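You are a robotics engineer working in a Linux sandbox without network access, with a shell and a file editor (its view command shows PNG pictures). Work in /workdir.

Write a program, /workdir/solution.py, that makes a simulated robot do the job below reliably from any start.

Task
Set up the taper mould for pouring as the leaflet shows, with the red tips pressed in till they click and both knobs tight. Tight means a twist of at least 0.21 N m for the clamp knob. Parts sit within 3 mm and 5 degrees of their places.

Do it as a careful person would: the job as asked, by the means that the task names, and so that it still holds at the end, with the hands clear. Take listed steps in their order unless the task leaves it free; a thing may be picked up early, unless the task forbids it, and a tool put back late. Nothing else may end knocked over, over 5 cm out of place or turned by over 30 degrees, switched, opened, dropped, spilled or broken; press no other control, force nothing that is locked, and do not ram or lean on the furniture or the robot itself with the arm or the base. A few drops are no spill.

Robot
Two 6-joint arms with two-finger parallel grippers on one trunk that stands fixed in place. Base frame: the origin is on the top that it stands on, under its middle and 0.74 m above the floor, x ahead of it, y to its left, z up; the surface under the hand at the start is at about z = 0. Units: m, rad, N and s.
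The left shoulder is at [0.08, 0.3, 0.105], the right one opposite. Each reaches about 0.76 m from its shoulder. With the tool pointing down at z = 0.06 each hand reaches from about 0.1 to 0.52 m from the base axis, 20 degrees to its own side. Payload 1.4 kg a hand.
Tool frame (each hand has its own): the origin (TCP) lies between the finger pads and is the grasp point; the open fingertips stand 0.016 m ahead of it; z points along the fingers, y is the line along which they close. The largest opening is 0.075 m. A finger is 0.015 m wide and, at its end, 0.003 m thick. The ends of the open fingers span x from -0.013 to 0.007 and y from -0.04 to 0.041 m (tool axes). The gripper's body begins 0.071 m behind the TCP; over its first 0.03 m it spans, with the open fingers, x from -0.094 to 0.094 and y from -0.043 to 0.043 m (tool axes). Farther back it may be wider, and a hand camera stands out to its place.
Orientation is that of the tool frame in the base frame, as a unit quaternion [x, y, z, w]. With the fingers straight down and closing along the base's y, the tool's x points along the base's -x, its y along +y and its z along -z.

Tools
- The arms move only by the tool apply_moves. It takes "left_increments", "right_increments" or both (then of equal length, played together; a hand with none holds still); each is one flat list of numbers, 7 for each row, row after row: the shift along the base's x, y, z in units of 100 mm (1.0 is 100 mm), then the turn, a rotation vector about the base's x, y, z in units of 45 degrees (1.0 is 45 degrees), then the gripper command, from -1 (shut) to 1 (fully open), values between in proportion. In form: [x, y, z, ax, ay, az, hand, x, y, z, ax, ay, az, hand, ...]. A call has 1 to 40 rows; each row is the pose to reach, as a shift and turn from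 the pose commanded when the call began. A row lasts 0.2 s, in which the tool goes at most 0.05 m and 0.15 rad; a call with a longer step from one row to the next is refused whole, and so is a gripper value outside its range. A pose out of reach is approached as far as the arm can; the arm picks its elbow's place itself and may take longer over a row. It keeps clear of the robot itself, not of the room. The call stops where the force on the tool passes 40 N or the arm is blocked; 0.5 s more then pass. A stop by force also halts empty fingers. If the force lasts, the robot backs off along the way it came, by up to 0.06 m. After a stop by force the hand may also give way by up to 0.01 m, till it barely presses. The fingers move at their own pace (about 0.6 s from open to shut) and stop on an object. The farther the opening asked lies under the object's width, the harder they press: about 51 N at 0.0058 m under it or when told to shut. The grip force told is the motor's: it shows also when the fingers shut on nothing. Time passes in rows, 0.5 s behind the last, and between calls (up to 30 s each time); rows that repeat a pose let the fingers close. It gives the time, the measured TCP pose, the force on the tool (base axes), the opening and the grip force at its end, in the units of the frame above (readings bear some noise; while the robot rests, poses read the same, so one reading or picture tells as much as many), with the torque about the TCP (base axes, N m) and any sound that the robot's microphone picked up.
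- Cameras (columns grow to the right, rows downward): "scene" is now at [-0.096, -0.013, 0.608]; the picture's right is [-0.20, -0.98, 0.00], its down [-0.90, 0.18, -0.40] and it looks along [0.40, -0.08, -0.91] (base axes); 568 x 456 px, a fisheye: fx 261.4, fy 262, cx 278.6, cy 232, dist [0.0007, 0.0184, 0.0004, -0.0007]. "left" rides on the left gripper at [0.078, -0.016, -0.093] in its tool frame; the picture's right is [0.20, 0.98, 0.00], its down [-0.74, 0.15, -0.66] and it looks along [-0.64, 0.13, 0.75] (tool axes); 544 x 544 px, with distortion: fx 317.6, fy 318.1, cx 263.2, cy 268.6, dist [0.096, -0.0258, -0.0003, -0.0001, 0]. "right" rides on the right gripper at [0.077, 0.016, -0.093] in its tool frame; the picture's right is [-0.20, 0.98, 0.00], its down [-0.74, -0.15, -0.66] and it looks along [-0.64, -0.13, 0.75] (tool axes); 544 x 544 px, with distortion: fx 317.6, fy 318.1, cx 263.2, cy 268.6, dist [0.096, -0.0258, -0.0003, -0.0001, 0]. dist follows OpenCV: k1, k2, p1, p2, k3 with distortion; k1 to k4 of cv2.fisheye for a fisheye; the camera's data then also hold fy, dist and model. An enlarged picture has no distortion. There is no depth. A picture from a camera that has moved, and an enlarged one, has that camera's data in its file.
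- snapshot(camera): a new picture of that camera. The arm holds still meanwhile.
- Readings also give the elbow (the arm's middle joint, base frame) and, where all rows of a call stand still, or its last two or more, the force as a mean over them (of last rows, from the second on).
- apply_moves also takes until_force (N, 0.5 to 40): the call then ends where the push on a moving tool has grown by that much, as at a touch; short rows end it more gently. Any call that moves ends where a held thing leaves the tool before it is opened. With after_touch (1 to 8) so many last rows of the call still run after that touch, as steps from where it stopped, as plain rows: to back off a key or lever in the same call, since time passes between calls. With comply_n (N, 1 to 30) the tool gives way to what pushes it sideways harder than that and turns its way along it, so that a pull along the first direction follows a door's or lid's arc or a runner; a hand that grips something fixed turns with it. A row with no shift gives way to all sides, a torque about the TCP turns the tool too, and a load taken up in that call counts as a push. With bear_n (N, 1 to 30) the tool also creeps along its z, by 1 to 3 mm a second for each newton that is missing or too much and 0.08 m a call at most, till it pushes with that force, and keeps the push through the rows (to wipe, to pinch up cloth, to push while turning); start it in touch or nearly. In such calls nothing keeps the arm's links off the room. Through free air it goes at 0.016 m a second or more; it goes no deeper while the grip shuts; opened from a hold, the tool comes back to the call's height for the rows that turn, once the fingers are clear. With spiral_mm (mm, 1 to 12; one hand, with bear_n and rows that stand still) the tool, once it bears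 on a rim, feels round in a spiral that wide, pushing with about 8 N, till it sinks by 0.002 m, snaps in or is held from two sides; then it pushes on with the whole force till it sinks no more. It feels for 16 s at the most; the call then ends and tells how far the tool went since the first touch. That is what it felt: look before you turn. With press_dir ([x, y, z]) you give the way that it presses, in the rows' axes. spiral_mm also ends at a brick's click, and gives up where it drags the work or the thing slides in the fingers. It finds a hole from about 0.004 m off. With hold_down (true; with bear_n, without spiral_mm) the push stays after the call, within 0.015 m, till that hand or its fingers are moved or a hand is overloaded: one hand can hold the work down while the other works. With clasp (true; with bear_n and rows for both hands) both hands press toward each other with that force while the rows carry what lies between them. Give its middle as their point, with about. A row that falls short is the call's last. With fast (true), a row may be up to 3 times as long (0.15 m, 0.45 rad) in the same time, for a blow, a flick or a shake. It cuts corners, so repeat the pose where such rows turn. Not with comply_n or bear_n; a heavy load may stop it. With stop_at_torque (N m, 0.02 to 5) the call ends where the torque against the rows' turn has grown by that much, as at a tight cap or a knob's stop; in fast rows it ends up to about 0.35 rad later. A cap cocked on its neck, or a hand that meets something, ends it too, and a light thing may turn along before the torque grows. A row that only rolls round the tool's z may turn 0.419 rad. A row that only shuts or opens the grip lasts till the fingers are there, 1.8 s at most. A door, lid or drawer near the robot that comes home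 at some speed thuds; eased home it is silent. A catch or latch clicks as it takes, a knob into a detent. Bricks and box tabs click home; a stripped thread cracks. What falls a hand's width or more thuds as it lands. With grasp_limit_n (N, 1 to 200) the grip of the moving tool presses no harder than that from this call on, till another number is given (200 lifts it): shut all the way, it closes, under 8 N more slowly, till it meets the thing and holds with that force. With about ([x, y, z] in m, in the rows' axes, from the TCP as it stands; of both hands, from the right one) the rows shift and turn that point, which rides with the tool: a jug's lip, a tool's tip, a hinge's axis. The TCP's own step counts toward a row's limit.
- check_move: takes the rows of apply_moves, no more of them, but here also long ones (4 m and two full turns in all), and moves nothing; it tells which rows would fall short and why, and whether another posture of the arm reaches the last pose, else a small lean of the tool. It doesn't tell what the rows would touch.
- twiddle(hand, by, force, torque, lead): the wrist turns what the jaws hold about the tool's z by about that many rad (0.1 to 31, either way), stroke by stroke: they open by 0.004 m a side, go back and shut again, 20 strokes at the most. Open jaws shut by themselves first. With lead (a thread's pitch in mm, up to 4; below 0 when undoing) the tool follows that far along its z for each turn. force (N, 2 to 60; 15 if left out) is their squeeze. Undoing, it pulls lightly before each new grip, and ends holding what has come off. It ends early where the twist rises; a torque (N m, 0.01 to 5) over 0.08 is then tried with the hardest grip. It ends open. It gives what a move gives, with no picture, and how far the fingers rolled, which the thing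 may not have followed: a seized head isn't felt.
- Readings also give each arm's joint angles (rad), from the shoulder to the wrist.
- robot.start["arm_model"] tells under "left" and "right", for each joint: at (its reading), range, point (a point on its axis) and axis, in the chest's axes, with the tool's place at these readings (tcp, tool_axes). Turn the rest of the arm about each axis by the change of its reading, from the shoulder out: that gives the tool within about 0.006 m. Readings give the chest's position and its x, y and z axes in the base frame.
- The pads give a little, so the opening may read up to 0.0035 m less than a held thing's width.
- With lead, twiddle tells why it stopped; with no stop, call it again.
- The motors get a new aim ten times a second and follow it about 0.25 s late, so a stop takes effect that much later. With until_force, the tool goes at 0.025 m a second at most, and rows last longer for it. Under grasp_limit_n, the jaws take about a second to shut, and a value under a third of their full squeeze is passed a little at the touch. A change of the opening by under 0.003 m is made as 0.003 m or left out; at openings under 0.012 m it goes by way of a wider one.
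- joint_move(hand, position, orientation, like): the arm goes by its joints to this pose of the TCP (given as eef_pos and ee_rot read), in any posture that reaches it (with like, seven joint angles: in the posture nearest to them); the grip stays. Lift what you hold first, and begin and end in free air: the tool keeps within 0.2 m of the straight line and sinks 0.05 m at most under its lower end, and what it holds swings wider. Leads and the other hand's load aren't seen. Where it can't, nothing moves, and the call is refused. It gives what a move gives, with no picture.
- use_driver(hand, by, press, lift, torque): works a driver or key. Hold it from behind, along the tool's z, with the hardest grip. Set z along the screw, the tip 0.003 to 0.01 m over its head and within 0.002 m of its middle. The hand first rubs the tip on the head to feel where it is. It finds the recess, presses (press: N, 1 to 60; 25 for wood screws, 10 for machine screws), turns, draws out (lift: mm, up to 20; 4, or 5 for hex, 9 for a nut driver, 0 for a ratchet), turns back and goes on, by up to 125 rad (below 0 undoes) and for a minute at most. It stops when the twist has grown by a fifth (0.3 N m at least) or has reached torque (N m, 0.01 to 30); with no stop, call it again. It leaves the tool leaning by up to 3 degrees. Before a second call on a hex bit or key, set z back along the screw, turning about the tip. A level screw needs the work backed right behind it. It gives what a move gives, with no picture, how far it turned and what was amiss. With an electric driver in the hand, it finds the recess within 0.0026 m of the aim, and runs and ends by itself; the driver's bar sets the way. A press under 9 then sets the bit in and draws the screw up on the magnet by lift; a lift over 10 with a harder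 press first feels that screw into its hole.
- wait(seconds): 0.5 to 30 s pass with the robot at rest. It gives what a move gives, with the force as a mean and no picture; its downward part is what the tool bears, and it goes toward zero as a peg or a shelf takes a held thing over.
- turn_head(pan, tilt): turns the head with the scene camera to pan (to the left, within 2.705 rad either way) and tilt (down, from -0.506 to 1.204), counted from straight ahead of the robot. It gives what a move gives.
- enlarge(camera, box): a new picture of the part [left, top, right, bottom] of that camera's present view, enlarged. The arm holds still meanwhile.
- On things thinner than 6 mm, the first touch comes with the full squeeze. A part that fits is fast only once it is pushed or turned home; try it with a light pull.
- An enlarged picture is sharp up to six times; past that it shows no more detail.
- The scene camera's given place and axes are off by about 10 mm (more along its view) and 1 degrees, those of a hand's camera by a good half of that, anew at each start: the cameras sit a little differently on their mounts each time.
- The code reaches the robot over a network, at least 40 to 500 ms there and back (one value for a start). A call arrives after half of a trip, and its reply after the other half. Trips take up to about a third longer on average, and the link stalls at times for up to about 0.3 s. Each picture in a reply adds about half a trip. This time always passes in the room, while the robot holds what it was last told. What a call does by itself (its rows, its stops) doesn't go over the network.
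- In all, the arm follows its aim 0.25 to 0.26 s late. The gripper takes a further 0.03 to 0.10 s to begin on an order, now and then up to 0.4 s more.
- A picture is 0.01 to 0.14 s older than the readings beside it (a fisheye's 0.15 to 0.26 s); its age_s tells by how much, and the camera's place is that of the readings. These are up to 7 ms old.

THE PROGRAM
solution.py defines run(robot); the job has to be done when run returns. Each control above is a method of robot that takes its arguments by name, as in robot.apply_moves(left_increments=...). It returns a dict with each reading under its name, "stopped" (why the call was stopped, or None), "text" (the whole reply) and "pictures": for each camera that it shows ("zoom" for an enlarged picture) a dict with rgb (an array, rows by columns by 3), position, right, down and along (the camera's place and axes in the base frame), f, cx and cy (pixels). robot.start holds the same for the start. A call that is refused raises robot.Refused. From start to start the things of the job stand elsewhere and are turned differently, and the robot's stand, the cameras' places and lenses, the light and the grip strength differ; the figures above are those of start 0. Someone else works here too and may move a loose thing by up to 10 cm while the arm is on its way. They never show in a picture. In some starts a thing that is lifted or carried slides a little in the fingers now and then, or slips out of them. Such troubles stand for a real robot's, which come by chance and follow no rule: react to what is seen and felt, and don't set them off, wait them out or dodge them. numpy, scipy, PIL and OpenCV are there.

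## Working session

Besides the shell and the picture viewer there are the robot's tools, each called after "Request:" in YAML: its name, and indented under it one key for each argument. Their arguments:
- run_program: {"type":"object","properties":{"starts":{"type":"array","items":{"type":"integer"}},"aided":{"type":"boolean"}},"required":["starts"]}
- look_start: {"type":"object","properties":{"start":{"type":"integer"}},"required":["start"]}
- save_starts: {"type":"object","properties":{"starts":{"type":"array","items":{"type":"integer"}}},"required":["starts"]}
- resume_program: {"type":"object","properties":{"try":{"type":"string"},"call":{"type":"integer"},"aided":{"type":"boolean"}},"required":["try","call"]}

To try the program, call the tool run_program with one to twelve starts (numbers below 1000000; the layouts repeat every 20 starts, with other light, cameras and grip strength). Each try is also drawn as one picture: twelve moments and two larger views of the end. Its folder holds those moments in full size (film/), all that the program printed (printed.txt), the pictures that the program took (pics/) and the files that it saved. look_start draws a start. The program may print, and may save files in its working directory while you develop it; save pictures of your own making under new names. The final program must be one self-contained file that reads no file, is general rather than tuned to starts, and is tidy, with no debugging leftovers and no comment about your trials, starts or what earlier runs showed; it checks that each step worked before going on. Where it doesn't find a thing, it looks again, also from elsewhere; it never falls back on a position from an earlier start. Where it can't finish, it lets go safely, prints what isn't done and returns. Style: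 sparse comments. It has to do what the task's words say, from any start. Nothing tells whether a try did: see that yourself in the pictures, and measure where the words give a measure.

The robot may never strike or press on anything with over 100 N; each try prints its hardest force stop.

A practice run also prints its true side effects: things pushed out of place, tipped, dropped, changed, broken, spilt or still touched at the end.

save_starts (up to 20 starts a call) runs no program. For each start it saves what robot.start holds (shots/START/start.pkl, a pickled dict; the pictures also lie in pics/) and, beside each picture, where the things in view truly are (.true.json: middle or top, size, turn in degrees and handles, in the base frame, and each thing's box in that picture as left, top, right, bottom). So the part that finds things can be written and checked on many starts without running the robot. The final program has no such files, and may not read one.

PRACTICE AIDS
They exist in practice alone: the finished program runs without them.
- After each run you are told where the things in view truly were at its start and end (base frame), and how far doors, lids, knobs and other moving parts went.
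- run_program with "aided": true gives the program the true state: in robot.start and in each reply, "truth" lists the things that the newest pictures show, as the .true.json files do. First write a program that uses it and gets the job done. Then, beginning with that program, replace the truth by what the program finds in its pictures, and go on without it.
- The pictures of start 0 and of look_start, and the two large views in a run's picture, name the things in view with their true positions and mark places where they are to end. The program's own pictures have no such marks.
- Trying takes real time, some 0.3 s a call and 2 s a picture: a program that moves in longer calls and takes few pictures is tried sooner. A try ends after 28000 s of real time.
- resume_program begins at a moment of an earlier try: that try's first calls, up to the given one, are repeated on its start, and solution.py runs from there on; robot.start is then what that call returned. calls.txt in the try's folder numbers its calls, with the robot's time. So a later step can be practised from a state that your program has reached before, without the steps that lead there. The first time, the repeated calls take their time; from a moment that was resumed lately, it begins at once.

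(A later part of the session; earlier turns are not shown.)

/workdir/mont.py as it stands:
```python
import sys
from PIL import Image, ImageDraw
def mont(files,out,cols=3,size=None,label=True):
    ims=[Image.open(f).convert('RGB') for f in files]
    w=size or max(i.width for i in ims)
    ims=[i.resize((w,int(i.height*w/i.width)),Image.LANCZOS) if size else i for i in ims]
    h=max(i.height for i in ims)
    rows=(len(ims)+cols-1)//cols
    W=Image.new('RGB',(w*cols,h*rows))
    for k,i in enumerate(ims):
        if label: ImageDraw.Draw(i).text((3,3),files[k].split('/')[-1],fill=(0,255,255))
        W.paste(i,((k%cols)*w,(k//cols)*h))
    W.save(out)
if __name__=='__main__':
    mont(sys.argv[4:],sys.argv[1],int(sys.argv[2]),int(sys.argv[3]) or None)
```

```bash
cd /workdir; cat src/5_room.py src/6_find.py
```

```text
# ---------------------------------------------------------------- the room: what is where, and ways through it

CLEAR = 0.025
FLOOR = np.diag(np.r_[spread(0.12, 0.08), 1e-4] ** 2)


class Room:
    def __init__(self, robot):
        self.robot, self.rng, self.belief = robot, np.random.default_rng(0), Belief()
        self.arms = [Arm(robot, self.belief, hand) for hand in SIDE]
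        self.scene = Camera(self.belief, "scene", robot.start["pictures"]["scene"])
        self.head = camera_pose(robot.start["pictures"]["scene"])
        self.stand, self.walls = robot_shape(), Shape()
        self.parts = {kind: [Body(self.belief, kind) for _ in range(kind.count)] for kind in (BASE, RACK, BLOCK) + ORDER}
        self.base = self.parts[BASE][0]

    def bodies(self):
        return [body for group in self.parts.values() for body in group if body.known]

    def family(self, body):
        return [body] + [kin for child in self.bodies() if child.parent is body for kin in self.family(child)]

    # -------- looking

    def turn_head(self, pan, tilt):
        self.robot.turn_head(pan=pan, tilt=tilt)
        head = camera_pose(self.robot.snapshot(camera="scene")["pictures"]["scene"])
        self.scene.T, self.head = head @ inv(self.head) @ self.scene.T, head
        self.scene.loosen(spread(3, 0.4))

    def look(self, camera, points, border=12):
        box = camera.box(np.reshape(points, (-1, 3)), border)
        return View(self.robot.enlarge(camera=camera.name, box=box)["pictures"]["zoom"], camera)

    def behind_arms(self, P, camera):
        eye, hidden = camera.world()[:3, 3], np.zeros(len(P), bool)
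        rays, far = unit(P - eye), length(P - eye)
        for arm in self.arms:
            centres = arm.balls() - eye
            radii = RADII + (1 * MM if camera is arm.camera else 4 * MM if arm.calibrated else 12 * MM)
            centres, radii = (a[length(centres) > radii + 0.025] for a in (centres, radii))
            along = rays @ centres.T
            hidden |= (((centres ** 2).sum(1) - along ** 2 < radii ** 2) & (along > 0) & (along < far[:, None])).any(1)
        return hidden

    def visible(self, view, body, x):
        """The edges of a body and what it carries that the view shows, were the body moved by x."""
        T, camera, family = body.world(), view.camera.world(), self.family(body)
        eye = at(inv(T @ step(x)), camera[:3, 3])
        places, edges = [inv(T) @ kin.world() for kin in family], []
        for kin, place in zip(family, places):
            own = kin.kind.shape.outline(at(inv(place), eye))
            own["point"] = at(place, own["point"])
            own["along"], own["inward"] = own["along"] @ place[:3, :3].T, own["inward"] @ place[:3, :3].T
            edges.append(own)
        edges = np.concatenate(edges)
        for kin, place in zip(family, places):
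            edges = edges[~kin.kind.shape.hides(at(inv(place), edges["point"]), at(inv(place), eye), -0.6 * MM)]
        whole, P = len(edges), at(T @ step(x), edges["point"])
        seen = view.inside(view.pixel(at(inv(camera), P))) & ~self.behind_arms(P, view.camera)
        for other in self.bodies():
            if other not in family:
                back = inv(other.world())
                seen[seen] = ~other.kind.shape.hides(at(back, P[seen]), at(back, camera[:3, 3]), 0.5 * MM)
        return edges[seen], seen.sum() / max(whole, 1)

    def see(self, view, body, least=0.45, doubt=None):
        """Fits a body to a view and takes that in. False where it isn't there, None where it is hidden.

        With doubt, the body may have moved by about that much since it was last seen.
        """
        camera, lens = view.camera, np.eye(len(self.belief.P))[view.camera.slots[6]]
        M, H = inv(camera.world()) @ body.world(), np.vstack([body.against(camera), lens])
        loose = np.diag(np.r_[np.zeros(6) if doubt is None else doubt, 0] ** 2)
        C = H @ self.belief.P @ H.T + FLOOR + loose
        edges, shown = self.visible(view, body, np.zeros(6))
        if len(edges) < 14 or shown < 0.12:
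            return None
        fits = [view.track(M, x, C, edges, (5, 3, 2)) for x in view.guesses(M, C, edges, self.rng)]
        x = max(fits, key=lambda fit: fit[1] - 0.004 * fit[0] @ np.linalg.solve(C, fit[0]))[0]
        edges, shown = self.visible(view, body, x)
        if len(edges) < 14 or shown < 0.12:
            return None
        x, share, A, z = view.track(M, x, C, edges, (3, 2, 2))
        R = np.eye(7) + A @ FLOOR @ A.T
        surprise = self.belief.surprise(A @ H, z, R + A @ loose @ A.T)
        trace(view, body, M, x, edges, shown, share, surprise)  # dev
        if share < least or surprise > 45:
            return False
        fitted, zoom = M @ step(x), camera.lens + x[6]

        def measure():
            off = np.r_[unstep(inv(fitted) @ inv(camera.world()) @ body.world()), camera.lens - zoom]
            return A @ np.vstack([body.against(camera), lens]), z - A @ (x + off)

        body.loosen(np.sqrt(loose.diagonal()[:6]))
        self.belief.update(measure, R)
        return True

    # -------- moving

    def clearance(self, arm, postures, gap, gripped=None):
        """For each posture and each ball of arm and load, how far it keeps from everything beyond its margin."""
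        P, size = arm_balls(arm.hand, postures, gap), RADII + MARGINS + (0 if arm.calibrated else 12 * MM)
        hand, links = slice(0, len(RADII) - len(LINKS)), np.arange(len(RADII) - len(LINKS), len(RADII))
        if arm.held and not gripped:
            T = fk(arm.hand, postures) @ arm.held.T
            P = np.concatenate([P, arm.held.kind.skin @ T[:, :3, :3].transpose(0, 2, 1) + T[:, None, :3, 3]], 1)
            size = np.r_[size, np.zeros(len(arm.held.kind.skin))]
        d = P[..., 2].copy()
        solids = [(pose(), self.stand, links[:3]), (pose(), self.walls, [])]
        solids += [(b.world(), b.kind.shape, FINGERS if b is gripped else []) for b in self.bodies() if b is not arm.held]
        for T, shape, exempt in solids:
            if shape.solids:
                low, high = shape.bounds()
                near = length(P - at(T, (low + high) / 2)) < length(high - low) / 2 + size + CLEAR
                near[:, exempt] = False
                d[near] = np.minimum(d[near], shape.distance(at(inv(T), P[near])))
        other = self.arms[1 - self.arms.index(arm)].balls()
        for k in [] if gripped else [*range(0, 9, 2), *range(len(HAND), len(RADII))]:
            if length(P[:, 0] - other[k]).min() < 0.35:
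                d = np.minimum(d, length(P - other[k]) - RADII[k])
        for k in links[:8]:
            d[:, hand] = np.minimum(d[:, hand], length(P[:, hand] - P[:, k, None]) - RADII[k])
        return d - size

    def rate(self, arm, routes):
        """For each route of postures: its cost, closely spaced postures, and the rows needed up to each."""
        paths = []
        for route in routes:
            route = np.array(route)
            sweep = length(np.diff(arm_balls(arm.hand, route, 0.0), axis=0)).max(1)
            marks = np.r_[0, np.cumsum(sweep + 0.05 * length(np.diff(route, axis=0)) + 1e-6)]
            s = np.linspace(0, 1, 8 + int(marks[-1] / 0.022))
            s = marks[-1] * (s - 0.1 * np.sin(2 * math.pi * s))
            paths.append(np.stack([np.interp(s, marks, angles) for angles in route.T], 1))
        room = self.clearance(arm, np.concatenate(paths), max(arm.gap, arm.opening)).min(1)
        rated = []
        for path, c in zip(paths, np.split(room, np.cumsum([len(p) for p in paths]))):
            T = fk(arm.hand, path)
            shift = length(np.diff(T[:, :3, 3], axis=0))
            turn = length(np.diff(T[:, :3, :3], axis=0).reshape(-1, 9)) / math.sqrt(2)
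            sweep, tight = np.maximum(shift, 0.15 * turn), np.minimum(c[1:], c[:-1])
            rows = np.max([shift / 0.043, turn / 0.128, sweep / (0.008 + 1.4 * np.maximum(tight, 0))], 0)
            hit = max(min(c[0], c[-1], 2 * MM) - c.min(), 0)
            cost = rows.sum() + 300 * sweep @ (1 - ramp(tight, 0, CLEAR)) ** 2 + 2e4 * hit
            rated.append((cost, hit, path, np.r_[0, np.cumsum(rows)]))
        return rated

    def travel(self, arm, goal):
        """Moves to a posture round whatever is in the way, the slower the closer it comes."""
        start = arm.posture()
        ups = [[raised(arm.hand, q, h) if h else q for h in (0, 0.035, 0.08, 0.16)] for q in (start, goal)]
        routes = [[start, a, (a + b) / 2, b, goal] for a in ups[0] for b in ups[1]]
        best = None
        for attempt in range(10):
            for route, rating in zip(routes, self.rate(arm, routes)):
                if best is None or rating[0] < best[0][0]:
                    best = rating, route
            (cost, hit, path, rows), route = best
            if hit == 0 and (cost < rows[-1] + 14 or attempt > 2):
                break
            noise = self.rng.normal(size=(20, 3, 6)) * self.rng.choice([0.05, 0.15, 0.4], (20, 1, 1))
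            noise[:, 1, 1] -= np.abs(noise[:, 1, 0])
            routes = [[start, *np.clip(route[1:4] + n * [[0.4], [1], [0.4]], LOW + 0.05, HIGH - 0.05), goal] for n in noise]
        note("travel", arm.hand, "tries", attempt, "cost %.0f rows %.0f hit %.1f" % (cost, rows[-1], hit / MM))  # dev
        if hit > 2 * MM:
            raise Trouble("there is no free way")
        ticks = np.linspace(0, rows[-1], int(rows[-1]) + 2)
        ticks = np.r_[ticks[1:-1], ticks[-1] - 0.3 * ticks[1], ticks[-1]]
        if not arm.follow(np.stack([np.interp(ticks, rows, angles) for angles in path.T], 1)):
            raise Trouble("the arm was stopped")

    def park(self, arm, swing=0.0):
        goal = np.r_[swing, PARK[1:]]
        if np.abs(arm.posture() - goal).max() > 0.1:
            self.travel(arm, goal)

    def viewpoints(self, arm, target, distances=(0.22, 0.28)):
        """Postures in free air from which the hand's camera looks at a point."""
        postures = []
        for heading, lean, far in itertools.product(np.arange(24) * math.pi / 12, (-0.55, -0.3, 0, 0.25), distances):
            camera = aim((0, 0, 0), heading, lean) @ arm.camera.T
            q = ik(arm.hand, backed(pose(target, camera[:3, :3]), far) @ inv(arm.camera.T), 0.12)
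            postures += [] if q is None else [q]
        postures = np.reshape(postures, (-1, 6))
        return postures[self.clearance(arm, postures, WIDEST).min(1) > 0.015] if len(postures) else postures


# ---------------------------------------------------------------- finding things on the table

CELL = 0.003
GRID = np.stack(np.meshgrid(np.arange(-0.15, 0.84, CELL), np.arange(-0.9, 1.05, CELL), indexing="ij"), -1)
CELLS = np.pad(GRID.reshape(-1, 2), ((0, 0), (0, 1)))


def colours(view):
    """How much each pixel looks like each of the colours in the job."""
    r, g, b = np.log(view.soft + 8).transpose(2, 0, 1)
    wood = ramp(r - b, 0.4, 0.55) * ramp(r - g, 0.1, 0.18) * ramp(r - g, 0.62, 0.52) * ramp(g - b, 1.1, 0.95)
    light = g - (np.percentile(g[wood > 0.5], 60) if wood.mean() > 0.03 else np.median(g))
    grey = ramp(r - b, 0.6, 0.4)
    return {"wood": wood * ramp(light, -0.9, -0.6),
            "red": ramp(r - g, 0.75, 1.1),
            "teal": ramp(g - r, 0.0, 0.15) * ramp(b - r, -0.1, 0.05) * ramp(light, 0.3, 0.0),
            "gold": ramp(g - b, 0.9, 1.25) * ramp(r - g, 0.65, 0.5),
            "brown": ramp(r - g, 0.25, 0.42) * ramp(r - g, 1.0, 0.8) * ramp(light, -0.35, -0.7),
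            "black": grey * ramp(light, -0.25, -0.55),
            "pale": grey * ramp(light, -0.6, -0.2),
            "white": grey * ramp(light, 0.1, 0.4)}


# The patch by which a kind is spotted: colour, height over its foot, half length and half width (mm).
PATCHES = {BASE: ("teal", 10, 170, 40), TIP: ("red", 14, 14, 14), BRACE: ("brown", 7, 165, 22),
           TUBE: ("black", 100, 8, 8), TROUGH: ("pale", 14, 165, 26), KNOB: ("black", 19, 15, 15),
           BRIDGE: ("gold", 10, 114, 8), PIN: ("white", 146, 7, 7)}
HOLDERS = {RACK: (TUBE, 0.048), BLOCK: (PIN, 0.045)}


class Survey:
    """Views of the table, laid out as maps from above."""

    def __init__(self, room, views):
        self.room, self.views = room, []
        for view in views:
            T, coarse = view.camera.world(), np.mgrid[0:view.size[1]:6, 0:view.size[0]:6][::-1].transpose(1, 2, 0)
            rays = np.c_[(coarse.reshape(-1, 2) - view.c) / view.f, np.ones(coarse.size // 2)]
            hidden = room.behind_arms(at(T, unit(rays)), view.camera).reshape(coarse.shape[:2])
            free = cv2.resize(1 - hidden.astype(np.float32), tuple(int(n) for n in view.size))
            self.views.append((view, inv(T), colours(view), free))

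    def map(self, colour, height):
        total, weight = np.zeros(GRID.shape[:2], np.float32), 1e-3
        for view, back, maps, free in self.views:
            uv = view.pixel(at(back, CELLS + height * UP).reshape(*GRID.shape[:2], 3))
            seen = view.inside(uv) * view.sample(uv, free)
            total, weight = total + seen * view.sample(uv, cv2.blur(maps[colour], (3, 3))), weight + seen
        return total / weight

    def spots(self, kind, offsets=(0.0,), count=4):
        """The likeliest poses of a part, or of a row of them."""
        colour, height, long, wide = PATCHES[kind]
        image = self.map(colour, kind.stand + height * MM)
        n = int((long + 30 + np.abs(offsets).max() / MM) * MM / CELL)
        x, y = np.mgrid[-n:n + 1, -n:n + 1] * CELL / MM
        scores, period = [], 2 * math.pi if abs(sum(offsets)) > MM else math.pi
        yaws = np.arange(0, period, 3 * DEG) if kind.long or np.any(offsets) else [0.0]
        for yaw in yaws:
            u, v = x * math.cos(yaw) + y * math.sin(yaw), y * math.cos(yaw) - x * math.sin(yaw)
            d = np.min([np.maximum(abs(u - o / MM) - long, abs(v) - wide) if kind.long else np.hypot(u - o / MM, v) - wide
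                        for o in offsets], 0)
            inner, band = ramp(d, 2, -1), (d > 7) & (d < 19)
            scores.append(cv2.filter2D(image, -1, inner / inner.sum() - band / band.sum()))
        best, which, found = np.max(scores, 0), np.argmax(scores, 0), []
        best[self.room.walls.distance(CELLS).reshape(best.shape) < 0.012] = 0
        for _ in range(count):
            cell = np.unravel_index(best.argmax(), best.shape)
            if best[cell] > 0.2:
                found.append(flat(*GRID[cell], kind.stand, yaws[which[cell]]))
                note("spot", kind.name, GRID[cell].round(3), round(yaws[which[cell]] / DEG), round(best[cell], 2)) if OPT.get("spots") else 0  # dev
            P = at(inv(flat(*GRID[cell], 0, yaws[which[cell]])), CELLS)[:, :2]
            best[(length(P / [0.03 + 0.7 * long * MM, 0.036]) < 1).reshape(best.shape)] = 0
        return found

    def add_walls(self):
        """The walls that bound the table, and the top beside it with what lies there."""
        wood = cv2.morphologyEx((self.map("wood", 0) > 0.5).astype(np.uint8), cv2.MORPH_OPEN, np.ones((9, 9))) > 0
        wood &= GRID[..., 0] > 0.05
        if not wood.any():
            raise Trouble("the table is not seen")
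        (_, right), (back, left) = np.percentile(GRID[wood], (0.1, 99.9), axis=0) / MM
        self.room.walls.box(back, 1500, -1500, 1500, 0, 1500).box(-500, 1500, max(left, 395), 1500, 0, 1500)
        self.room.walls.box(170, back, -1500, right - 20, 0, 70).box(-500, back, -1500, right, -10, 0)
        note("walls", back, left, right)  # dev

    def add_leaflet(self):
        """Whatever large and pale stands on the table."""
        room, eye = self.room, self.room.scene.world()[:3, 3]
        pale = (self.map("pale", 0).ravel() > 0.5) & (room.walls.distance(CELLS) > 0.02) & (CELLS[:, 0] > 0.25)
        for body in room.bodies():
            back = inv(body.world())
            pale[pale] = ~body.kind.shape.hides(at(back, CELLS[pale]), at(back, eye), 5 * MM)
        pale = cv2.erode(pale.reshape(GRID.shape[:2]).astype(np.uint8), np.ones((3, 3)))
        count, labels, stats, _ = cv2.connectedComponentsWithStats(pale)
        for k in range(1, count):
            if stats[k, cv2.CC_STAT_AREA] > 0.015 / CELL ** 2:
                P = GRID[labels == k] / MM
                front = np.percentile(P[:, 0], 2)
                foot = P[P[:, 0] < front + 30, 1]
                for z in range(0, 300, 50):
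                    room.walls.box(front - 6 + 0.15 * z, front + 200, foot.min() - 8, foot.max() + 8, z, z + 50)
                note("leaflet", front, foot.min(), foot.max())  # dev


class Finder:
    def __init__(self, room):
        self.room = room

    def scan(self):
        square = np.array([(-1, -1, 0), (-1, 1, 0), (1, -1, 0), (1, 1, 0)]) * 0.21
        centres = itertools.product((0.1, 0.43), (-0.52, -0.16, 0.2, 0.6), (0,))
        return Survey(self.room, [self.room.look(self.room.scene, square + c, 0) for c in centres])

    def taken(self, body, T):
        middle = at(T, [(body.kind.low + body.kind.high) / 2])
        others = [other for other in self.room.bodies() if other not in self.room.family(body)]
        return self.room.stand.distance(middle)[0] < 0.012 or any(
            other.kind.shape.distance(at(inv(other.world()), middle))[0] < 4 * MM for other in others)

    def try_spot(self, body, T, camera):
        """Looks closely at a spot, and keeps the body there if it fits."""
        room, was = self.room, body.T
        if self.taken(body, T):
            return False
        body.put(T, spread(14, 2.5 if body.kind.long else 14 if body.kind.period else 0.1, 0.1, 0.1))
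        view = room.look(camera, [kin.corners() for kin in room.family(body)])
        body.known = bool(room.see(view, body, 0.55)) and not self.taken(body, body.T)
        if not body.known:
            body.T = was
        return body.known

    def find(self, survey, kind, camera):
        room, missing = self.room, [body for body in self.room.parts[kind] if not body.known]
        if missing and kind in HOLDERS:
            member, pitch = HOLDERS[kind]
            for k, child in enumerate(room.parts[member]):
                child.put(flat((k - 2) * pitch, 0, member.stand), spread(0.3, 0.1, 0.1, 0.8), missing[0])
            spots = survey.spots(member, [child.T[0, 3] for child in room.parts[member]])
            found = any(self.try_spot(missing[0], shifted(T, -member.stand * UP), camera) for T in spots)
            for child in room.parts[member]:
                child.known = found
        elif missing:
            for T in survey.spots(kind, count=9 + kind.count):
                if missing and self.try_spot(missing[0], T, camera):
                    missing.pop(0)

    def find_all(self, survey, camera):
        for kind in (BASE, BLOCK, RACK, TROUGH, BRACE, BRIDGE, TIP, KNOB):
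            self.find(survey, kind, camera)

    def missing(self):
        return [body for group in self.room.parts.values() for body in group if not body.known]

    def search(self):
        """Looks for whatever is missing, moving the arms out of the view."""
        room = self.room
        for swing in (0.0, 0.7, -0.7):
            for arm in room.arms:
                room.park(arm, swing)
            survey = self.scan()
            first = not room.walls.solids
            if first:
                survey.add_walls()
            self.find_all(survey, room.scene)
            if first:
                survey.add_leaflet()
            if not self.missing():
                return
```

```bash
cd /workdir; cat dev/hooks.py dev/x.py dev/build.py dev/ed.py; cat runs/026_start14/notes.txt | cut -c1-220
```

```text
# ================================================================ dev hooks
import os, pickle, time, sys
np.set_printoptions(precision=2, suppress=True, linewidth=200)
OPT = {}
DEV = dict(rec=None, log=None, k=0, dir='.')


def note(*a):
    if DEV['log'] is None:
        DEV['log'] = open(DEV['dir'] + '/notes.txt', 'w')
    r = DEV['rec']
    print(f'[{r.n} {r.t:.0f}s]' if r else '', *a, file=DEV['log'], flush=True)


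def trace(view, body, M, x, edges, shown, share, surprise):
    DEV['k'] += 1
    note(f'  see#{DEV["k"]} {view.camera.name} {body.kind.name} n={len(edges)} shown={shown:.2f} share={share:.2f} chi={surprise:.0f}',
         (x[:3] / MM).round(1), (x[3:6] / DEG).round(1))
    if share > 0.4:
        uv, normal, J, scale = view.project(M, x, edges)
        d, s = view.nearest_edges(uv, normal, edges['cue'], max(3, round(np.median(scale) * 1.2 * MM)))
        with open(DEV['dir'] + '/res.pkl', 'ab') as f:
            pickle.dump((DEV['k'], view.camera.name, body.kind.name, edges, (d / scale / MM).astype('f4'), s.astype('f4'), scale.astype('f4')), f)
    if OPT.get('draw', True):
        im = view.rgb[..., ::-1].copy()
        for X, c in ((np.zeros(7), (255, 0, 255)), (x, (0, 255, 0))):
            for p in view.project(M, X, edges)[0]:
                if np.abs(p).max() < 2000:
                    cv2.circle(im, tuple(np.rint(p * 8).astype(int).tolist()), 7, c, -1, cv2.LINE_AA, 3)
        cv2.imwrite(f'{DEV["dir"]}/see{DEV["k"]:04d}.jpg', im, [cv2.IMWRITE_JPEG_QUALITY, 80])


NAMES = dict(base='mould base', tip='mould tip', brace='tube brace', tube='mould tube', trough='pouring trough',
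             knob='clamp knob', bridge='wick bridge', pin='wick pin')


def state(room, only=None):
    truth = DEV['rec'].truth
    for b in room.bodies():
        if only is not None and b not in only:
            continue
        m = b.middle()
        c = [t for t in truth if t['name'] == NAMES.get(b.kind.name)]
        t = min(c, key=lambda t: length(t['centre'] - m)) if c else None
        sd = np.sqrt(np.diag(b.against(None) @ room.belief.P @ b.against(None).T))
        note('   ', b.kind.name, (m / MM).round(1), 'yaw %.1f tilt %.1f' % (yaw_of(b.world()) / DEG, tilt_of(b.world()) / DEG), 'sd', (sd[:3] / MM).round(1),
             *(('true', (np.array(t['centre']) / MM).round(), t['yaw'], t['tilt']) if t and length(t['centre'] - m) < 0.05 else ()))


class Rec:
    def __init__(s, robot):
        s.r, s.Refused, s.start, s.n, s.t, s.truth = robot, robot.Refused, robot.start, 0, 0.0, []
        s.f = None if type(robot).__name__ == 'Replay' else open('log.pkl', 'wb')
        DEV['rec'] = s
        s.put('start', {}, robot.start)

    def put(s, name, kw, r):
        s.t = r.get('time', s.t)
        t = r.get('truth')
        if t:
            s.truth = t['things'] if isinstance(t, dict) else t
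        if s.f:
            d = dict(r, pictures={c: dict(p, rgb=None) for c, p in r.get('pictures', {}).items()})
            pickle.dump(dict(n=s.n, name=name, kw=kw, r=d, tag=''), s.f)
            s.f.flush()

    def __getattr__(s, name):
        if name.startswith('__'):
        f = getattr(s.r, name)

        def g(**kw):
            r = f(**kw)
            s.n += 1
            if s.n > OPT.get('cap', 2500):
                raise SystemError('call cap')
            s.put(name, kw, r)
            return r
        return g


def sounds(r):
    return [l for l in r['text'].splitlines() if not l.startswith(('left', 'right', 'time', 'chest', 'head'))] or ''


def true_of(body):
    m = body.middle()
    c = [t for t in DEV['rec'].truth if t['name'] == NAMES.get(body.kind.name) and length(t['centre'] - m) < 0.02]
    return ('true', c[0]['centre'], c[0]['foot_top_z'], c[0]['tilt']) if c else ()


def _ids():
    g = globals()
    return {k: v for k, v in g.items() if isinstance(v, Kind) or k in ('Job', 'Room', 'Finder', 'Belief', 'Arm', 'Camera', 'Body', 'Shape', 'Frame', 'View', 'Survey', 'Way')}


def checkpoint(job, kind, extra=None):
    job.extra = extra
    ids = {id(v): k for k, v in _ids().items()}
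    ids[id(job.robot)] = 'robot'

    class P(pickle.Pickler):
        def persistent_id(s, o):
            return ids.get(id(o))
    for a in job.room.arms:
        a.reply = dict(a.reply, pictures={})
    with open(f'{DEV["dir"]}/cp{DEV["rec"].n:04d}.pkl', 'wb') as f:
        P(f).dump(job)
    if OPT.get('until') == kind.name:
        raise Trouble('until ' + kind.name)


def load_checkpoint(path, robot):
    ids = dict(_ids(), robot=robot)

    class U(pickle.Unpickler):
        def persistent_load(s, k):
            return ids[k]
    return U(open(path, 'rb')).load()


def resume(robot):
    if 'cp' not in OPT:
        return False
    job = load_checkpoint(OPT['cp'], robot)
    for a in job.room.arms:
        a.__dict__.setdefault('thrust', 0.0)
    robot.n = int(OPT['cp'][-8:-4])
    try:
        (OPT.get('then') or Job.assemble)(job)
    except Trouble as trouble:
        print("Not done:", trouble)
    return True
def screw(self, way):
    arm, body, room = way.arm, way.body, self.room
    def rep(what):
        t=[c for c in DEV['rec'].truth if c['name']=='clamp knob' and length(c['centre']-body.middle())<.03]
        m=way.miss()
        note(what,(m[:3]/MM).round(1),(m[3:]/DEG).round(1),'F',arm.reply[arm.hand+'_ft_force'],'M',arm.reply[arm.hand+'_moment'],'gap %.1f'%(arm.gap/MM),sounds(arm.reply),*[(c['centre'],c['foot_top_z'],c['yaw'],c['tilt']) for c in t])
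    h=way.height()
    for k in range(4):
        h-=4*MM
        arm.line(way.tool(h),pace=.002,thrust=0); rep('down')
        if way.height()>h+2*MM: break
    def arc(a,b,h,rate,**kw):
        n=int(abs(b-a)/rate)+1
        return arm.follow([arm.reach(way.tool(h,yaw=y)) for y in np.linspace(a,b,n+1)[1:]],**kw)
    for k in range(34):
        h=way.height()
        ok=arc(0,-STROKE,h-.3*MM,.07,thrust=3 if k<3 else 1,stop_at_torque=.25); rep('stroke %d'%k)
        if not ok:
            for j in range(2):
                arm.send([arm.sent]*2); rep('zero')
            note(arm.reply['text'][:700])
            arm.thrust=0; arm.open_to(.042); rep('open')
            a=arm.tcp
            arm.read(self.robot.joint_move(hand=arm.hand,position=list(arm.reply[arm.hand+'_eef_pos']),orientation=list(arm.reply[arm.hand+'_ee_rot']))); rep('joint_move'); note(unstep(inv(a)@arm.tcp)*1000)
            arm.sent=a
            break
        h=way.height()
        arm.relax(); arm.open_to(.042)
        arc(-STROKE,0,h,.14,thrust=0)
        if k%6==0: room.look(arm.camera,body.corners())
        arm.grip(30)
        if k<3: rep('  regrip')
    raise Trouble('end')
Job.screw=screw
OPT=dict(lax=1,cap=620,cp="/workdir/runs/025_start14/cp0368.pkl")
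"""build.py [dev]: concatenate src into solution.py; without dev, lines marked '# dev' are dropped"""
import sys,glob
def text(dev):
    t=''.join(open(f).read() for f in sorted(glob.glob('/workdir/src/[0-9]_*.py')))
    if not dev: return ''.join(l for l in t.splitlines(True) if not l.rstrip().endswith('# dev'))
    return t+open('/workdir/dev/hooks.py').read()
if __name__=='__main__':
    dev=len(sys.argv)>1
    t=text(dev)+''.join('\n'+a for a in sys.argv[2:])+('\n' if dev else '')
    compile(t,'solution.py','exec'); open('/workdir/solution.py','w').write(t); print(len(t.splitlines()),'lines')
def sub(p,a,b):
    p='/workdir/'+(p if '/' in p else __import__('glob').glob(f'/workdir/src/{p}_*.py')[0][9:])
    t=open(p).read(); assert t.count(a)==1,(p,t.count(a),a); open(p,'w').write(t.replace(a,b))
def cut(p,a,b,new):
    p='/workdir/'+(p if '/' in p else __import__('glob').glob(f'/workdir/src/{p}_*.py')[0][9:])
    t=open(p).read(); i=t.index(a); j=t.index(b,i) if b else len(t); open(p,'w').write(t[:i]+new+t[j:])
[368 515s] ==== PLAN knob left cost 2.8 lean 40 0.148
[368 515s] travel left tries 0 cost 7 rows 7 hit 0.0
[370 518s]   see#1 left knob n=64 shown=1.00 share=0.63 chi=10 [-1.2 -1.   1.6] [-0.3  0.1 -0.2]
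[370 518s]     knob [120.3  41.6  12.5] yaw 15.5 tilt 0.0 sd [0.4 0.3 0.1]
[372 520s]   see#2 left knob n=64 shown=1.00 share=0.46 chi=7 [ 0.1 -1.1  1.3] [-0.3  0.   0. ]
[372 520s] again [ 2.08 -0.46 -0.26]
[374 522s]   see#3 left knob n=64 shown=1.00 share=0.53 chi=3 [-0.2 -0.1  0.2] [-0.   0.1 -0. ]
[374 522s] at grip [ 1.46 -0.34  0.16]
[375 524s] shut 31.8 42.3
[377 525s]   see#4 left knob n=58 shown=0.91 share=0.59 chi=2 [-0.1  0.4  0.1] [-0.8  0.3 -0. ]
[377 525s] in hand [0.93 0.24 1.26] [-0.09  0.8  -0.16]
[377 525s] travel left tries 0 cost 19 rows 18 hit 0.0
[380 531s]   see#5 left base n=183 shown=0.21 share=0.38 chi=4 [ 1.   1.1 -1.4] [ 0.2 -0.2  0. ]
[380 531s]   see#6 left base n=185 shown=0.22 share=0.36 chi=2 [ 0.9  0.1 -1. ] [ 0.1 -0.2  0.6]
[380 531s] base not seen
[380 531s]   see#7 left knob n=57 shown=0.89 share=0.80 chi=2 [ 0.   0.2 -0.1] [-0.2  0.1  0.1]
[381 531s]   see#8 left knob n=57 shown=0.89 share=0.67 chi=1 [0.  0.1 0.1] [ 0. -0.  0.]
[382 531s]   see#9 scene base n=880 shown=0.93 share=0.31 chi=0 [ 0.  0. -0.] [-0. -0. -0.]
[382 531s]   see#10 scene base n=881 shown=0.93 share=0.42 chi=6 [ 0.4  2.8 -0.1] [-0.1 -0.1 -0.4]
[382 531s] base not seen
[382 531s]   see#11 scene knob n=19 shown=0.30 share=0.16 chi=1 [ 0.4  0.1 -0.1] [ 0.  -0.1 -0. ]
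[382 531s]   see#12 scene knob n=21 shown=0.33 share=0.33 chi=3 [-2.1  1.3 -1. ] [-1.3 -0.4 -0.7]
[382 531s] hover [ 0.1  0.1 17.9] [-0.1  0.3  0.3] F [-0.7, -1.5, 0.8] gap 31.8 
[383 533s] down [ 1.2 -0.5 12.9] [-0.2  0.1 -0.1] F [0.6, -0.8, 0.2] M [0.0, 0.0, 0.02] gap 31.8 
[384 534s] down [ 0.4 -0.7  6.5] [ 0.1 -0.3  0.4] F [-0.9, -0.5, 0.5] M [-0.01, -0.01, 0.01] gap 31.8 
[385 534s] down [ 0.4 -1.3  5.7] [-0.  -0.2 -0.3] F [2.5, -3.2, 4.3] M [0.3, 0.42, 0.07] gap 31.8 
[386 536s] down [ 0.7 -1.3  5.2] [-0.3 -0.1 -0.6] F [0.6, -2.8, 4.3] M [0.33, 0.13, -0.02] gap 31.8 
[387 544s] stroke 0 [-0.2  1.   4.7] [  0.1   0.3 -90. ] F [-1.5, -0.9, 2.4] M [0.02, 0.07, 0.07] gap 31.8 
[392 550s]   regrip [-0.6 -1.1  4. ] [-0.1 -0.2  0.4] F [0.1, 0.4, 0.2] M [-0.1, -0.01, 0.04] gap 31.8 
[393 558s] stroke 1 [-1.   1.4  3.3] [  0.1   0.6 -90.1] F [-1.2, -2.4, 1.2] M [0.15, 0.13, 0.1] gap 31.8 
[397 564s]   regrip [-0.4 -0.8  1.5] [-0.2 -0.1  0.1] F [0.1, 1.3, -0.5] M [-0.05, 0.0, -0.04] gap 31.8 
[398 571s] stroke 2 [-0.8  1.2  0.7] [  0.1   0.3 -89.7] F [-2.6, -0.9, 1.7] M [0.02, 0.01, 0.06] gap 31.8 
[402 577s]   regrip [-0.6 -0.5 -1.3] [-0.1 -0.   0.2] F [-0.2, 1.5, 0.3] M [-0.12, -0.02, -0.03] gap 31.8 
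[403 583s] stroke 3 [-0.5  1.1 -2.3] [  0.3   0.5 -90.1] F [-2.5, -1.7, 0.3] M [0.01, 0.01, 0.08] gap 31.8 
[408 596s] stroke 4 [-1.   1.2 -3.8] [  0.1   0.5 -90.1] F [-1.6, -0.8, -0.2] M [0.03, 0.02, 0.09] gap 31.8 
[413 609s] stroke 5 [-1.   1.2 -5.5] [  0.1   0.5 -90.1] F [-2.6, -2.7, -0.2] M [0.01, -0.04, 0.11] gap 31.8 
[418 621s] stroke 6 [-0.7  1.2 -7.8] [  0.2   0.5 -89.9] F [-1.4, -0.4, 0.4] M [0.02, -0.03, 0.1] gap 31.8 
[424 634s] stroke 7 [-1.1  1.5 -9.7] [  0.2   0.4 -90.1] F [-2.5, -0.8, 1.0] M [-0.09, -0.1, 0.11] gap 31.8 
[429 646s] stroke 8 [ -1.2   1.3 -11.8] [  0.    0.6 -90. ] F [-1.8, -1.1, -0.1] M [0.05, 0.05, 0.06] gap 31.4 
[434 658s] stroke 9 [ -0.9   1.2 -13.7] [  0.1   0.3 -89.9] F [-1.9, -1.2, 0.5] M [0.03, 0.02, 0.02] gap 31.4 
[439 671s] stroke 10 [ -0.2   1.1 -16.5] [  0.    0.5 -89.9] F [-2.8, -2.6, -0.7] M [0.26, -0.04, 0.07] gap 31.4 
[444 682s] stroke 11 [ -0.3   1.1 -18.1] [  0.1   0.2 -90. ] F [-1.5, -0.6, 0.2] M [0.02, -0.01, 0.1] gap 31.4 
[449 696s] stroke 12 [ -1.2   1.5 -19.9] [ -0.    0.8 -90. ] F [-1.8, -3.1, -0.3] M [0.12, 0.08, 0.11] gap 31.1 
[455 709s] stroke 13 [ -0.9   1.2 -22.5] [  0.2   0.5 -89.8] F [-1.6, -0.5, -0.1] M [-0.07, -0.02, 0.05] gap 31.1 
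[460 722s] stroke 14 [ -0.6   1.5 -24.3] [  0.2   0.6 -90.2] F [-2.6, -1.3, -0.6] M [0.06, -0.02, 0.05] gap 30.7 
[465 735s] stroke 15 [ -0.8   1.4 -25.7] [  0.3   0.4 -90.2] F [-2.2, -2.0, 0.1] M [0.0, -0.07, 0.08] gap 30.7 
[470 748s] stroke 16 [ -1.    1.4 -28.3] [ -0.    0.5 -90.3] F [-2.5, -2.9, 0.7] M [0.17, 0.04, 0.09] gap 30.3 
[475 761s] stroke 17 [ -1.2   1.3 -30.1] [ -0.1   0.7 -90.1] F [-2.1, -3.4, 0.4] M [0.23, 0.07, 0.09] gap 30.3 
[480 772s] stroke 18 [ -0.7   1.3 -32.1] [  0.2   0.4 -90.2] F [-3.2, -1.1, 0.6] M [0.05, -0.02, 0.07] gap 30.3 
[486 785s] stroke 19 [ -1.6   1.7 -34.3] [ -0.    0.8 -89.9] F [-2.5, -2.7, 0.4] M [0.09, 0.05, 0.04] gap 30.0 
[491 798s] stroke 20 [ -0.7   1.3 -36.2] [  0.1   0.4 -90. ] F [-2.1, -1.6, -0.2] M [0.04, 0.03, 0.07] gap 30.0 
[496 810s] stroke 21 [ -1.4   1.7 -38.1] [ -0.1   0.9 -90. ] F [-1.9, -2.5, 0.2] M [0.23, 0.12, 0.06] gap 29.6 
[501 822s] stroke 22 [ -1.1   1.6 -40.4] [  0.1   0.7 -90.4] F [-2.5, -1.9, -0.3] M [0.04, -0.08, 0.08] gap 29.6 
[506 835s] STOPPED left stopped in row 20 (left hand): the torque grew by the amount asked; the commanded pose is now the measured one
[506 835s] stroke 23 [ -1.7   1.6 -42.2] [  0.2   0.8 -74.3] F [0.0, 0.8, 0.0] M [0.02, -0.02, -0.14] gap 29.2 ['stopped in row 20 (left hand): the torque grew by the amount asked; the commanded pose is now the measured 
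[507 836s] zero [ -1.8   1.9 -42.2] [  0.2   0.8 -74.3] F [0.8, 0.1, 0.2] M [0.01, 0.0, -0.08] gap 29.2 
[508 837s] zero [ -1.8   1.9 -42.2] [  0.2   0.8 -74.3] F [-0.1, 0.0, 0.9] M [0.04, 0.03, -0.04] gap 29.2 
[508 837s] time: 836.8
left_eef_pos: [0.3038, 0.1952, 0.1128]
left_ee_rot: [0.486, 0.805, -0.162, 0.3]
left_ft_force: [-0.1, 0.0, 0.9]
left_mean force: [0.66, -0.26, 0.25]
left_moment: [0.04, 0.03, -0.04]
left_finger_gap: 0.0292
left_grip_force: 29.7
left_joint angles: [0.208, -0.38, 0.0, 2.26, 0.752, 1.077, -0.749]
left_elbow: [-0.016, 0.316, 0.3499]
right_eef_pos: [0.2984, -0.3045, 0.5654]
right_ee_rot: [-0.006, 0.543, -0.018, 0.84]
right_ft_force: [0.2, 0.3, 0.2]
right_mean force: [-0.01, 0.0, 0.4]
right_moment: [0.0, 0.0, 0.01]
right_finger_gap: 0.0522
right_grip_force: 0.1
right_joint angles: [-0.016, -0.705, 0.0, 1.595, 0.26, 1.566, -0.031]
right_elbow: [-0.0912, -0.2981, 0.306]
left joints allow
[509 838s] open [ -1.4   1.6 -42.5] [  0.3   0.7 -74.3] F [1.3, 0.2, -0.4] M [0.02, 0.01, -0.04] gap 42.2 
[510 838s] joint_move [ -1.5   1.8 -42.4] [  0.4   0.8 -74.3] F [-0.6, -0.2, 0.6] M [-0.03, 0.01, -0.03] gap 42.2 
[510 838s] [-0.1  -0.18  0.08  2.58  0.64 -0.92]
```

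View /workdir/runs/026_start14/film.png

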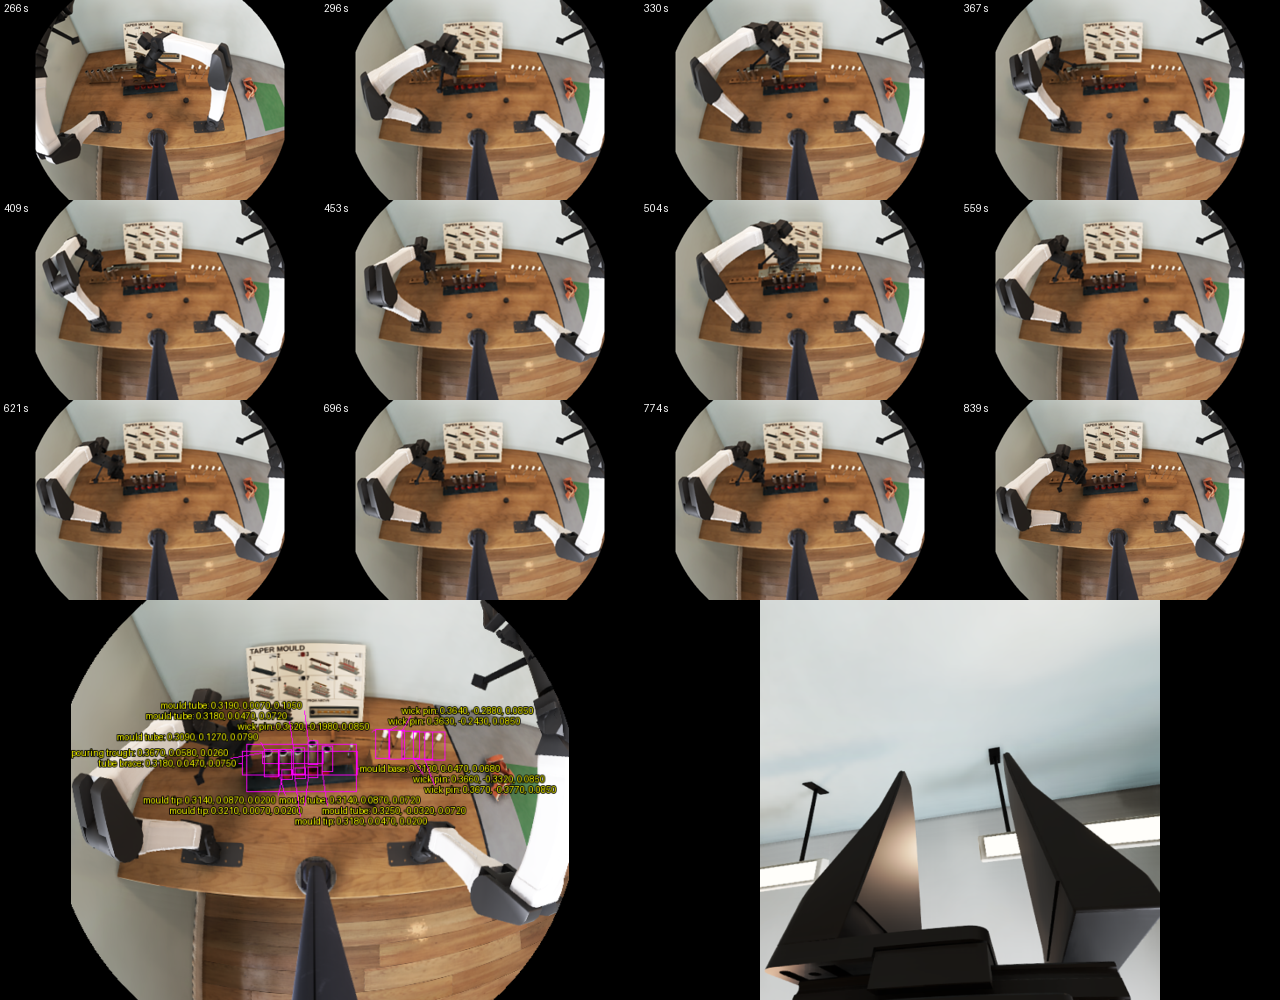

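```bash
cd /workdir; python3 mont.py /tmp/m.png 3 500 runs/026_start14/see0005.jpg runs/026_start14/see0008.jpg runs/026_start14/see0009.jpg $(ls runs/025_start14/see*.jpg | tail -3); ls runs/026_start14/pics | head -30; cat runs/026_start14/printed.txt | head; tail -30 runs/025_start14/notes.txt | cut -c1-200
```

```text
412_zoom.json
412_zoom.png
414_zoom.json
414_zoom.png
416_zoom.json
416_zoom.png
418_zoom.json
418_zoom.png
421_zoom.json
421_zoom.png
425_zoom.json
425_zoom.png
426_zoom.json
426_zoom.png
427_zoom.json
427_zoom.png
436_zoom.json
436_zoom.png
470_zoom.json
470_zoom.png
503_zoom.json
503_zoom.png
536_zoom.json
536_zoom.png
Not done: end
[344 490s] released [0.1 1.1 0.2] [-0.3  0.2  0.1] F [0.1, -0.7, -2.0] gap 31.8  true [0.325, -0.032, 0.072] [0.022, 0.122] 1
[344 490s] ==== PLAN trough left cost 1.8 lean 30 0.0
[344 490s] travel left tries 0 cost 9 rows 9 hit 0.0
[346 493s]   see#102 left trough n=224 shown=0.75 share=0.86 chi=32 [ 0.3 -0.8 -2.5] [ 0.2 -0.5 -0. ]
[346 493s]     trough [482.4 224.8  13.9] yaw 90.9 tilt 0.1 sd [0.7 0.4 0.1] true [491. 226.  14.] -89.0 0
[348 495s]   see#103 left trough n=207 shown=0.73 share=0.86 chi=13 [-1.4  0.2 -0.6] [ 0.1 -0.1 -0.2]
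[348 495s] again [ 1.    0.57 -1.61]
[350 497s]   see#104 left trough n=205 shown=0.72 share=0.90 chi=4 [-0.5 -0.2 -0. ] [ 0.  -0.  -0.1]
[350 497s] at grip [-0.44  0.13 -1.56]
[351 499s] shut 51.8 42.1
[353 500s]   see#105 left trough n=203 shown=0.72 share=0.92 chi=1 [-0.4  0.2 -0.3] [0.2 0.  0. ]
[353 500s] in hand [ 0.82  0.06 -0.13] [-0.13 -0.13  0.07]
[353 500s] travel left tries 0 cost 11 rows 8 hit 0.0
[356 505s]   see#106 left trough n=207 shown=0.73 share=0.84 chi=0 [-0.1  0.1 -0. ] [ 0.1 -0.  -0. ]
[357 505s]   see#107 left trough n=203 shown=0.72 share=0.86 chi=0 [-0.  0. -0.] [ 0. -0. -0.]
[358 505s]   see#108 scene base n=733 shown=0.75 share=0.48 chi=2 [ 0.1 -0.  -0. ] [-0.  0.  0.]
[358 505s]   see#109 scene trough n=239 shown=0.74 share=0.96 chi=6 [-0.2  0.7 -0.5] [-0.2 -0.1 -0.1]
[358 505s] hover [ 0.9  0.9 21. ] [ 0.3 -0.5 -0. ] F [4.0, -3.5, -0.8] gap 51.8  true [0.317, 0.048, 0.152] [0.136, 0.167] 1
[359 507s]   lower 0 [0.4 0.5 9.9] [ 0.3 -0.3  0. ] F [1.9, -1.5, -1.5] gap 51.8  true [0.317, 0.048, 0.141] [0.126, 0.155] 0
[360 509s]   lower 0 [ 0.1  0.1 -0.1] [-0.2  0.3  0. ] F [1.2, -1.9, -0.1] gap 51.8  true [0.318, 0.048, 0.131] [0.116, 0.146] 0
[361 510s]   lower 2 [-0.4  0.1 -0.3] [-0.2  0.3  0.1] F [-0.7, -0.6, 1.3] gap 51.8  true [0.318, 0.048, 0.13] [0.116, 0.145] 0
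[363 511s]   see#110 left trough n=210 shown=0.74 share=0.87 chi=1 [-0.3 -0.1 -0.2] [ 0.  -0.2 -0.1]
[364 511s]   see#111 left trough n=204 shown=0.72 share=0.87 chi=0 [-0.  0. -0.] [-0. -0.  0.]
[365 511s]   see#112 scene base n=601 shown=0.62 share=0.36 chi=2 [ 0.1 -0.  -0.1] [0. 0. 0.]
[365 511s]   see#113 scene base n=601 shown=0.62 share=0.37 chi=1 [ 0.3 -0.1 -0.1] [0.  0.  0.1]
[365 511s] base not seen
[365 511s]   see#114 scene trough n=216 shown=0.64 share=0.91 chi=6 [ 0.2 -0.4  0.3] [-0.4  0.   0.1]
[365 511s] down [-0.1 -0.5 -0.4] [-0.6  0.2  0.1] F [-2.2, 2.2, -6.0] gap 51.8  true [0.318, 0.048, 0.13] [0.116, 0.145] 0
[368 514s]   see#115 left trough n=214 shown=0.71 share=0.96 chi=1 [ 0.  -0.4 -0.3] [ 0.7 -0.3  0. ]
[368 514s] released [-0.1 -0.8 -0.7] [ 0.1 -0.2  0.1] F [0.1, 0.0, -2.2] gap 59.9  true [0.318, 0.048, 0.13] [0.116, 0.144] 0
```

View /tmp/m.png

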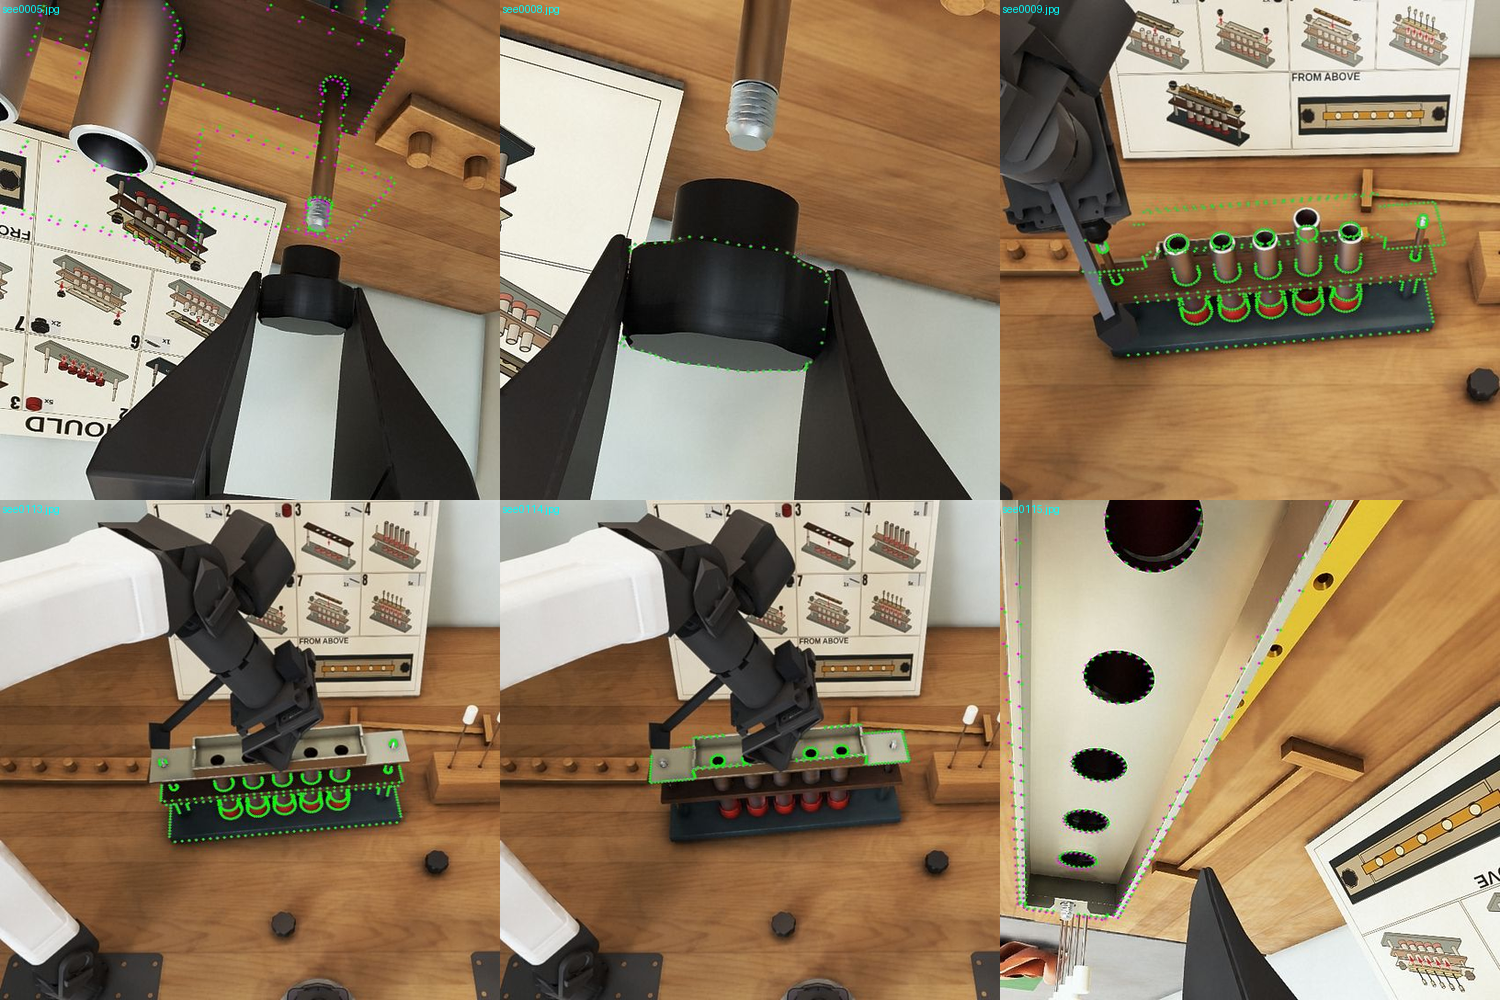

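```bash
cd /workdir; python3 mont.py /tmp/m.png 4 400 runs/026_start14/pics/{436,470,503,536}_zoom.png; for r in runs/019_start0 runs/019_start5 runs/020_start19 runs/021_start14 runs/021_start7 runs/022_start14 runs/025_start14 runs/026_start14; do echo $r $(stat -c %y $r/solution.py | cut -c12-19) $(ls -tr --time-style=full-iso -l $r/see*.jpg | sed -n '1p;$p' | awk '{print substr($7,1,8)}') $(stat -c %y $r/film.png | cut -c12-19) $(head -1 $r/notes.txt | cut -c1-12) $(tail -1 $r/notes.txt | cut -c1-12); done; free -g; sed -n '1,3p;365,385p' runs/026_start14/calls.txt | cut -c1-150
```

```text
runs/019_start0 04:12:26 00:00:00 [12 10s] wal [25 10s]
runs/019_start5 04:12:34 00:00:00 [12 10s] wal [25 10s]
runs/020_start19 04:14:25 00:00:00 [12 11s] wal [48 54s]
runs/021_start14 04:22:01 04:22:17 04:25:52 00:00:00 [12 10s] wal [148 209s] =
runs/021_start7 04:22:00 04:22:19 04:26:57 00:00:00 [12 11s] wal [151 268s] =
runs/022_start14 04:27:50 04:31:06 04:34:26 00:00:00 [148 209s] = [226 338s] s
runs/025_start14 12:35:24 12:40:16 12:51:21 00:00:00 [181 266s] = [368 514s] r
runs/026_start14 12:54:06 13:04:18 13:04:34 00:00:00 [368 515s] = [510 838s] [
               total        used        free      shared  buff/cache   available
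Mem:               3           0           3           0           0           3
Swap:              0           0           0
1 4.2 s apply_moves
2 8.5 s apply_moves
3 9.6 s turn_head
365 511.8 s enlarge
366 513.2 s apply_moves
367 515.2 s apply_moves
368 515.2 s enlarge
369 517.7 s apply_moves
370 517.8 s enlarge
371 519.8 s apply_moves
372 519.9 s enlarge
373 521.9 s apply_moves
374 522.0 s enlarge
375 523.6 s apply_moves
376 524.8 s apply_moves
377 524.9 s enlarge
378 529.6 s apply_moves
379 531.0 s apply_moves
380 531.0 s enlarge
381 531.3 s enlarge
382 531.5 s enlarge
383 532.7 s apply_moves
384 533.7 s apply_moves
385 534.4 s apply_movesls: cannot access 'runs/019_start0/see*.jpg': No such file or directory
ls: cannot access 'runs/019_start5/see*.jpg': No such file or directory
ls: cannot access 'runs/020_start19/see*.jpg': No such file or directory
```

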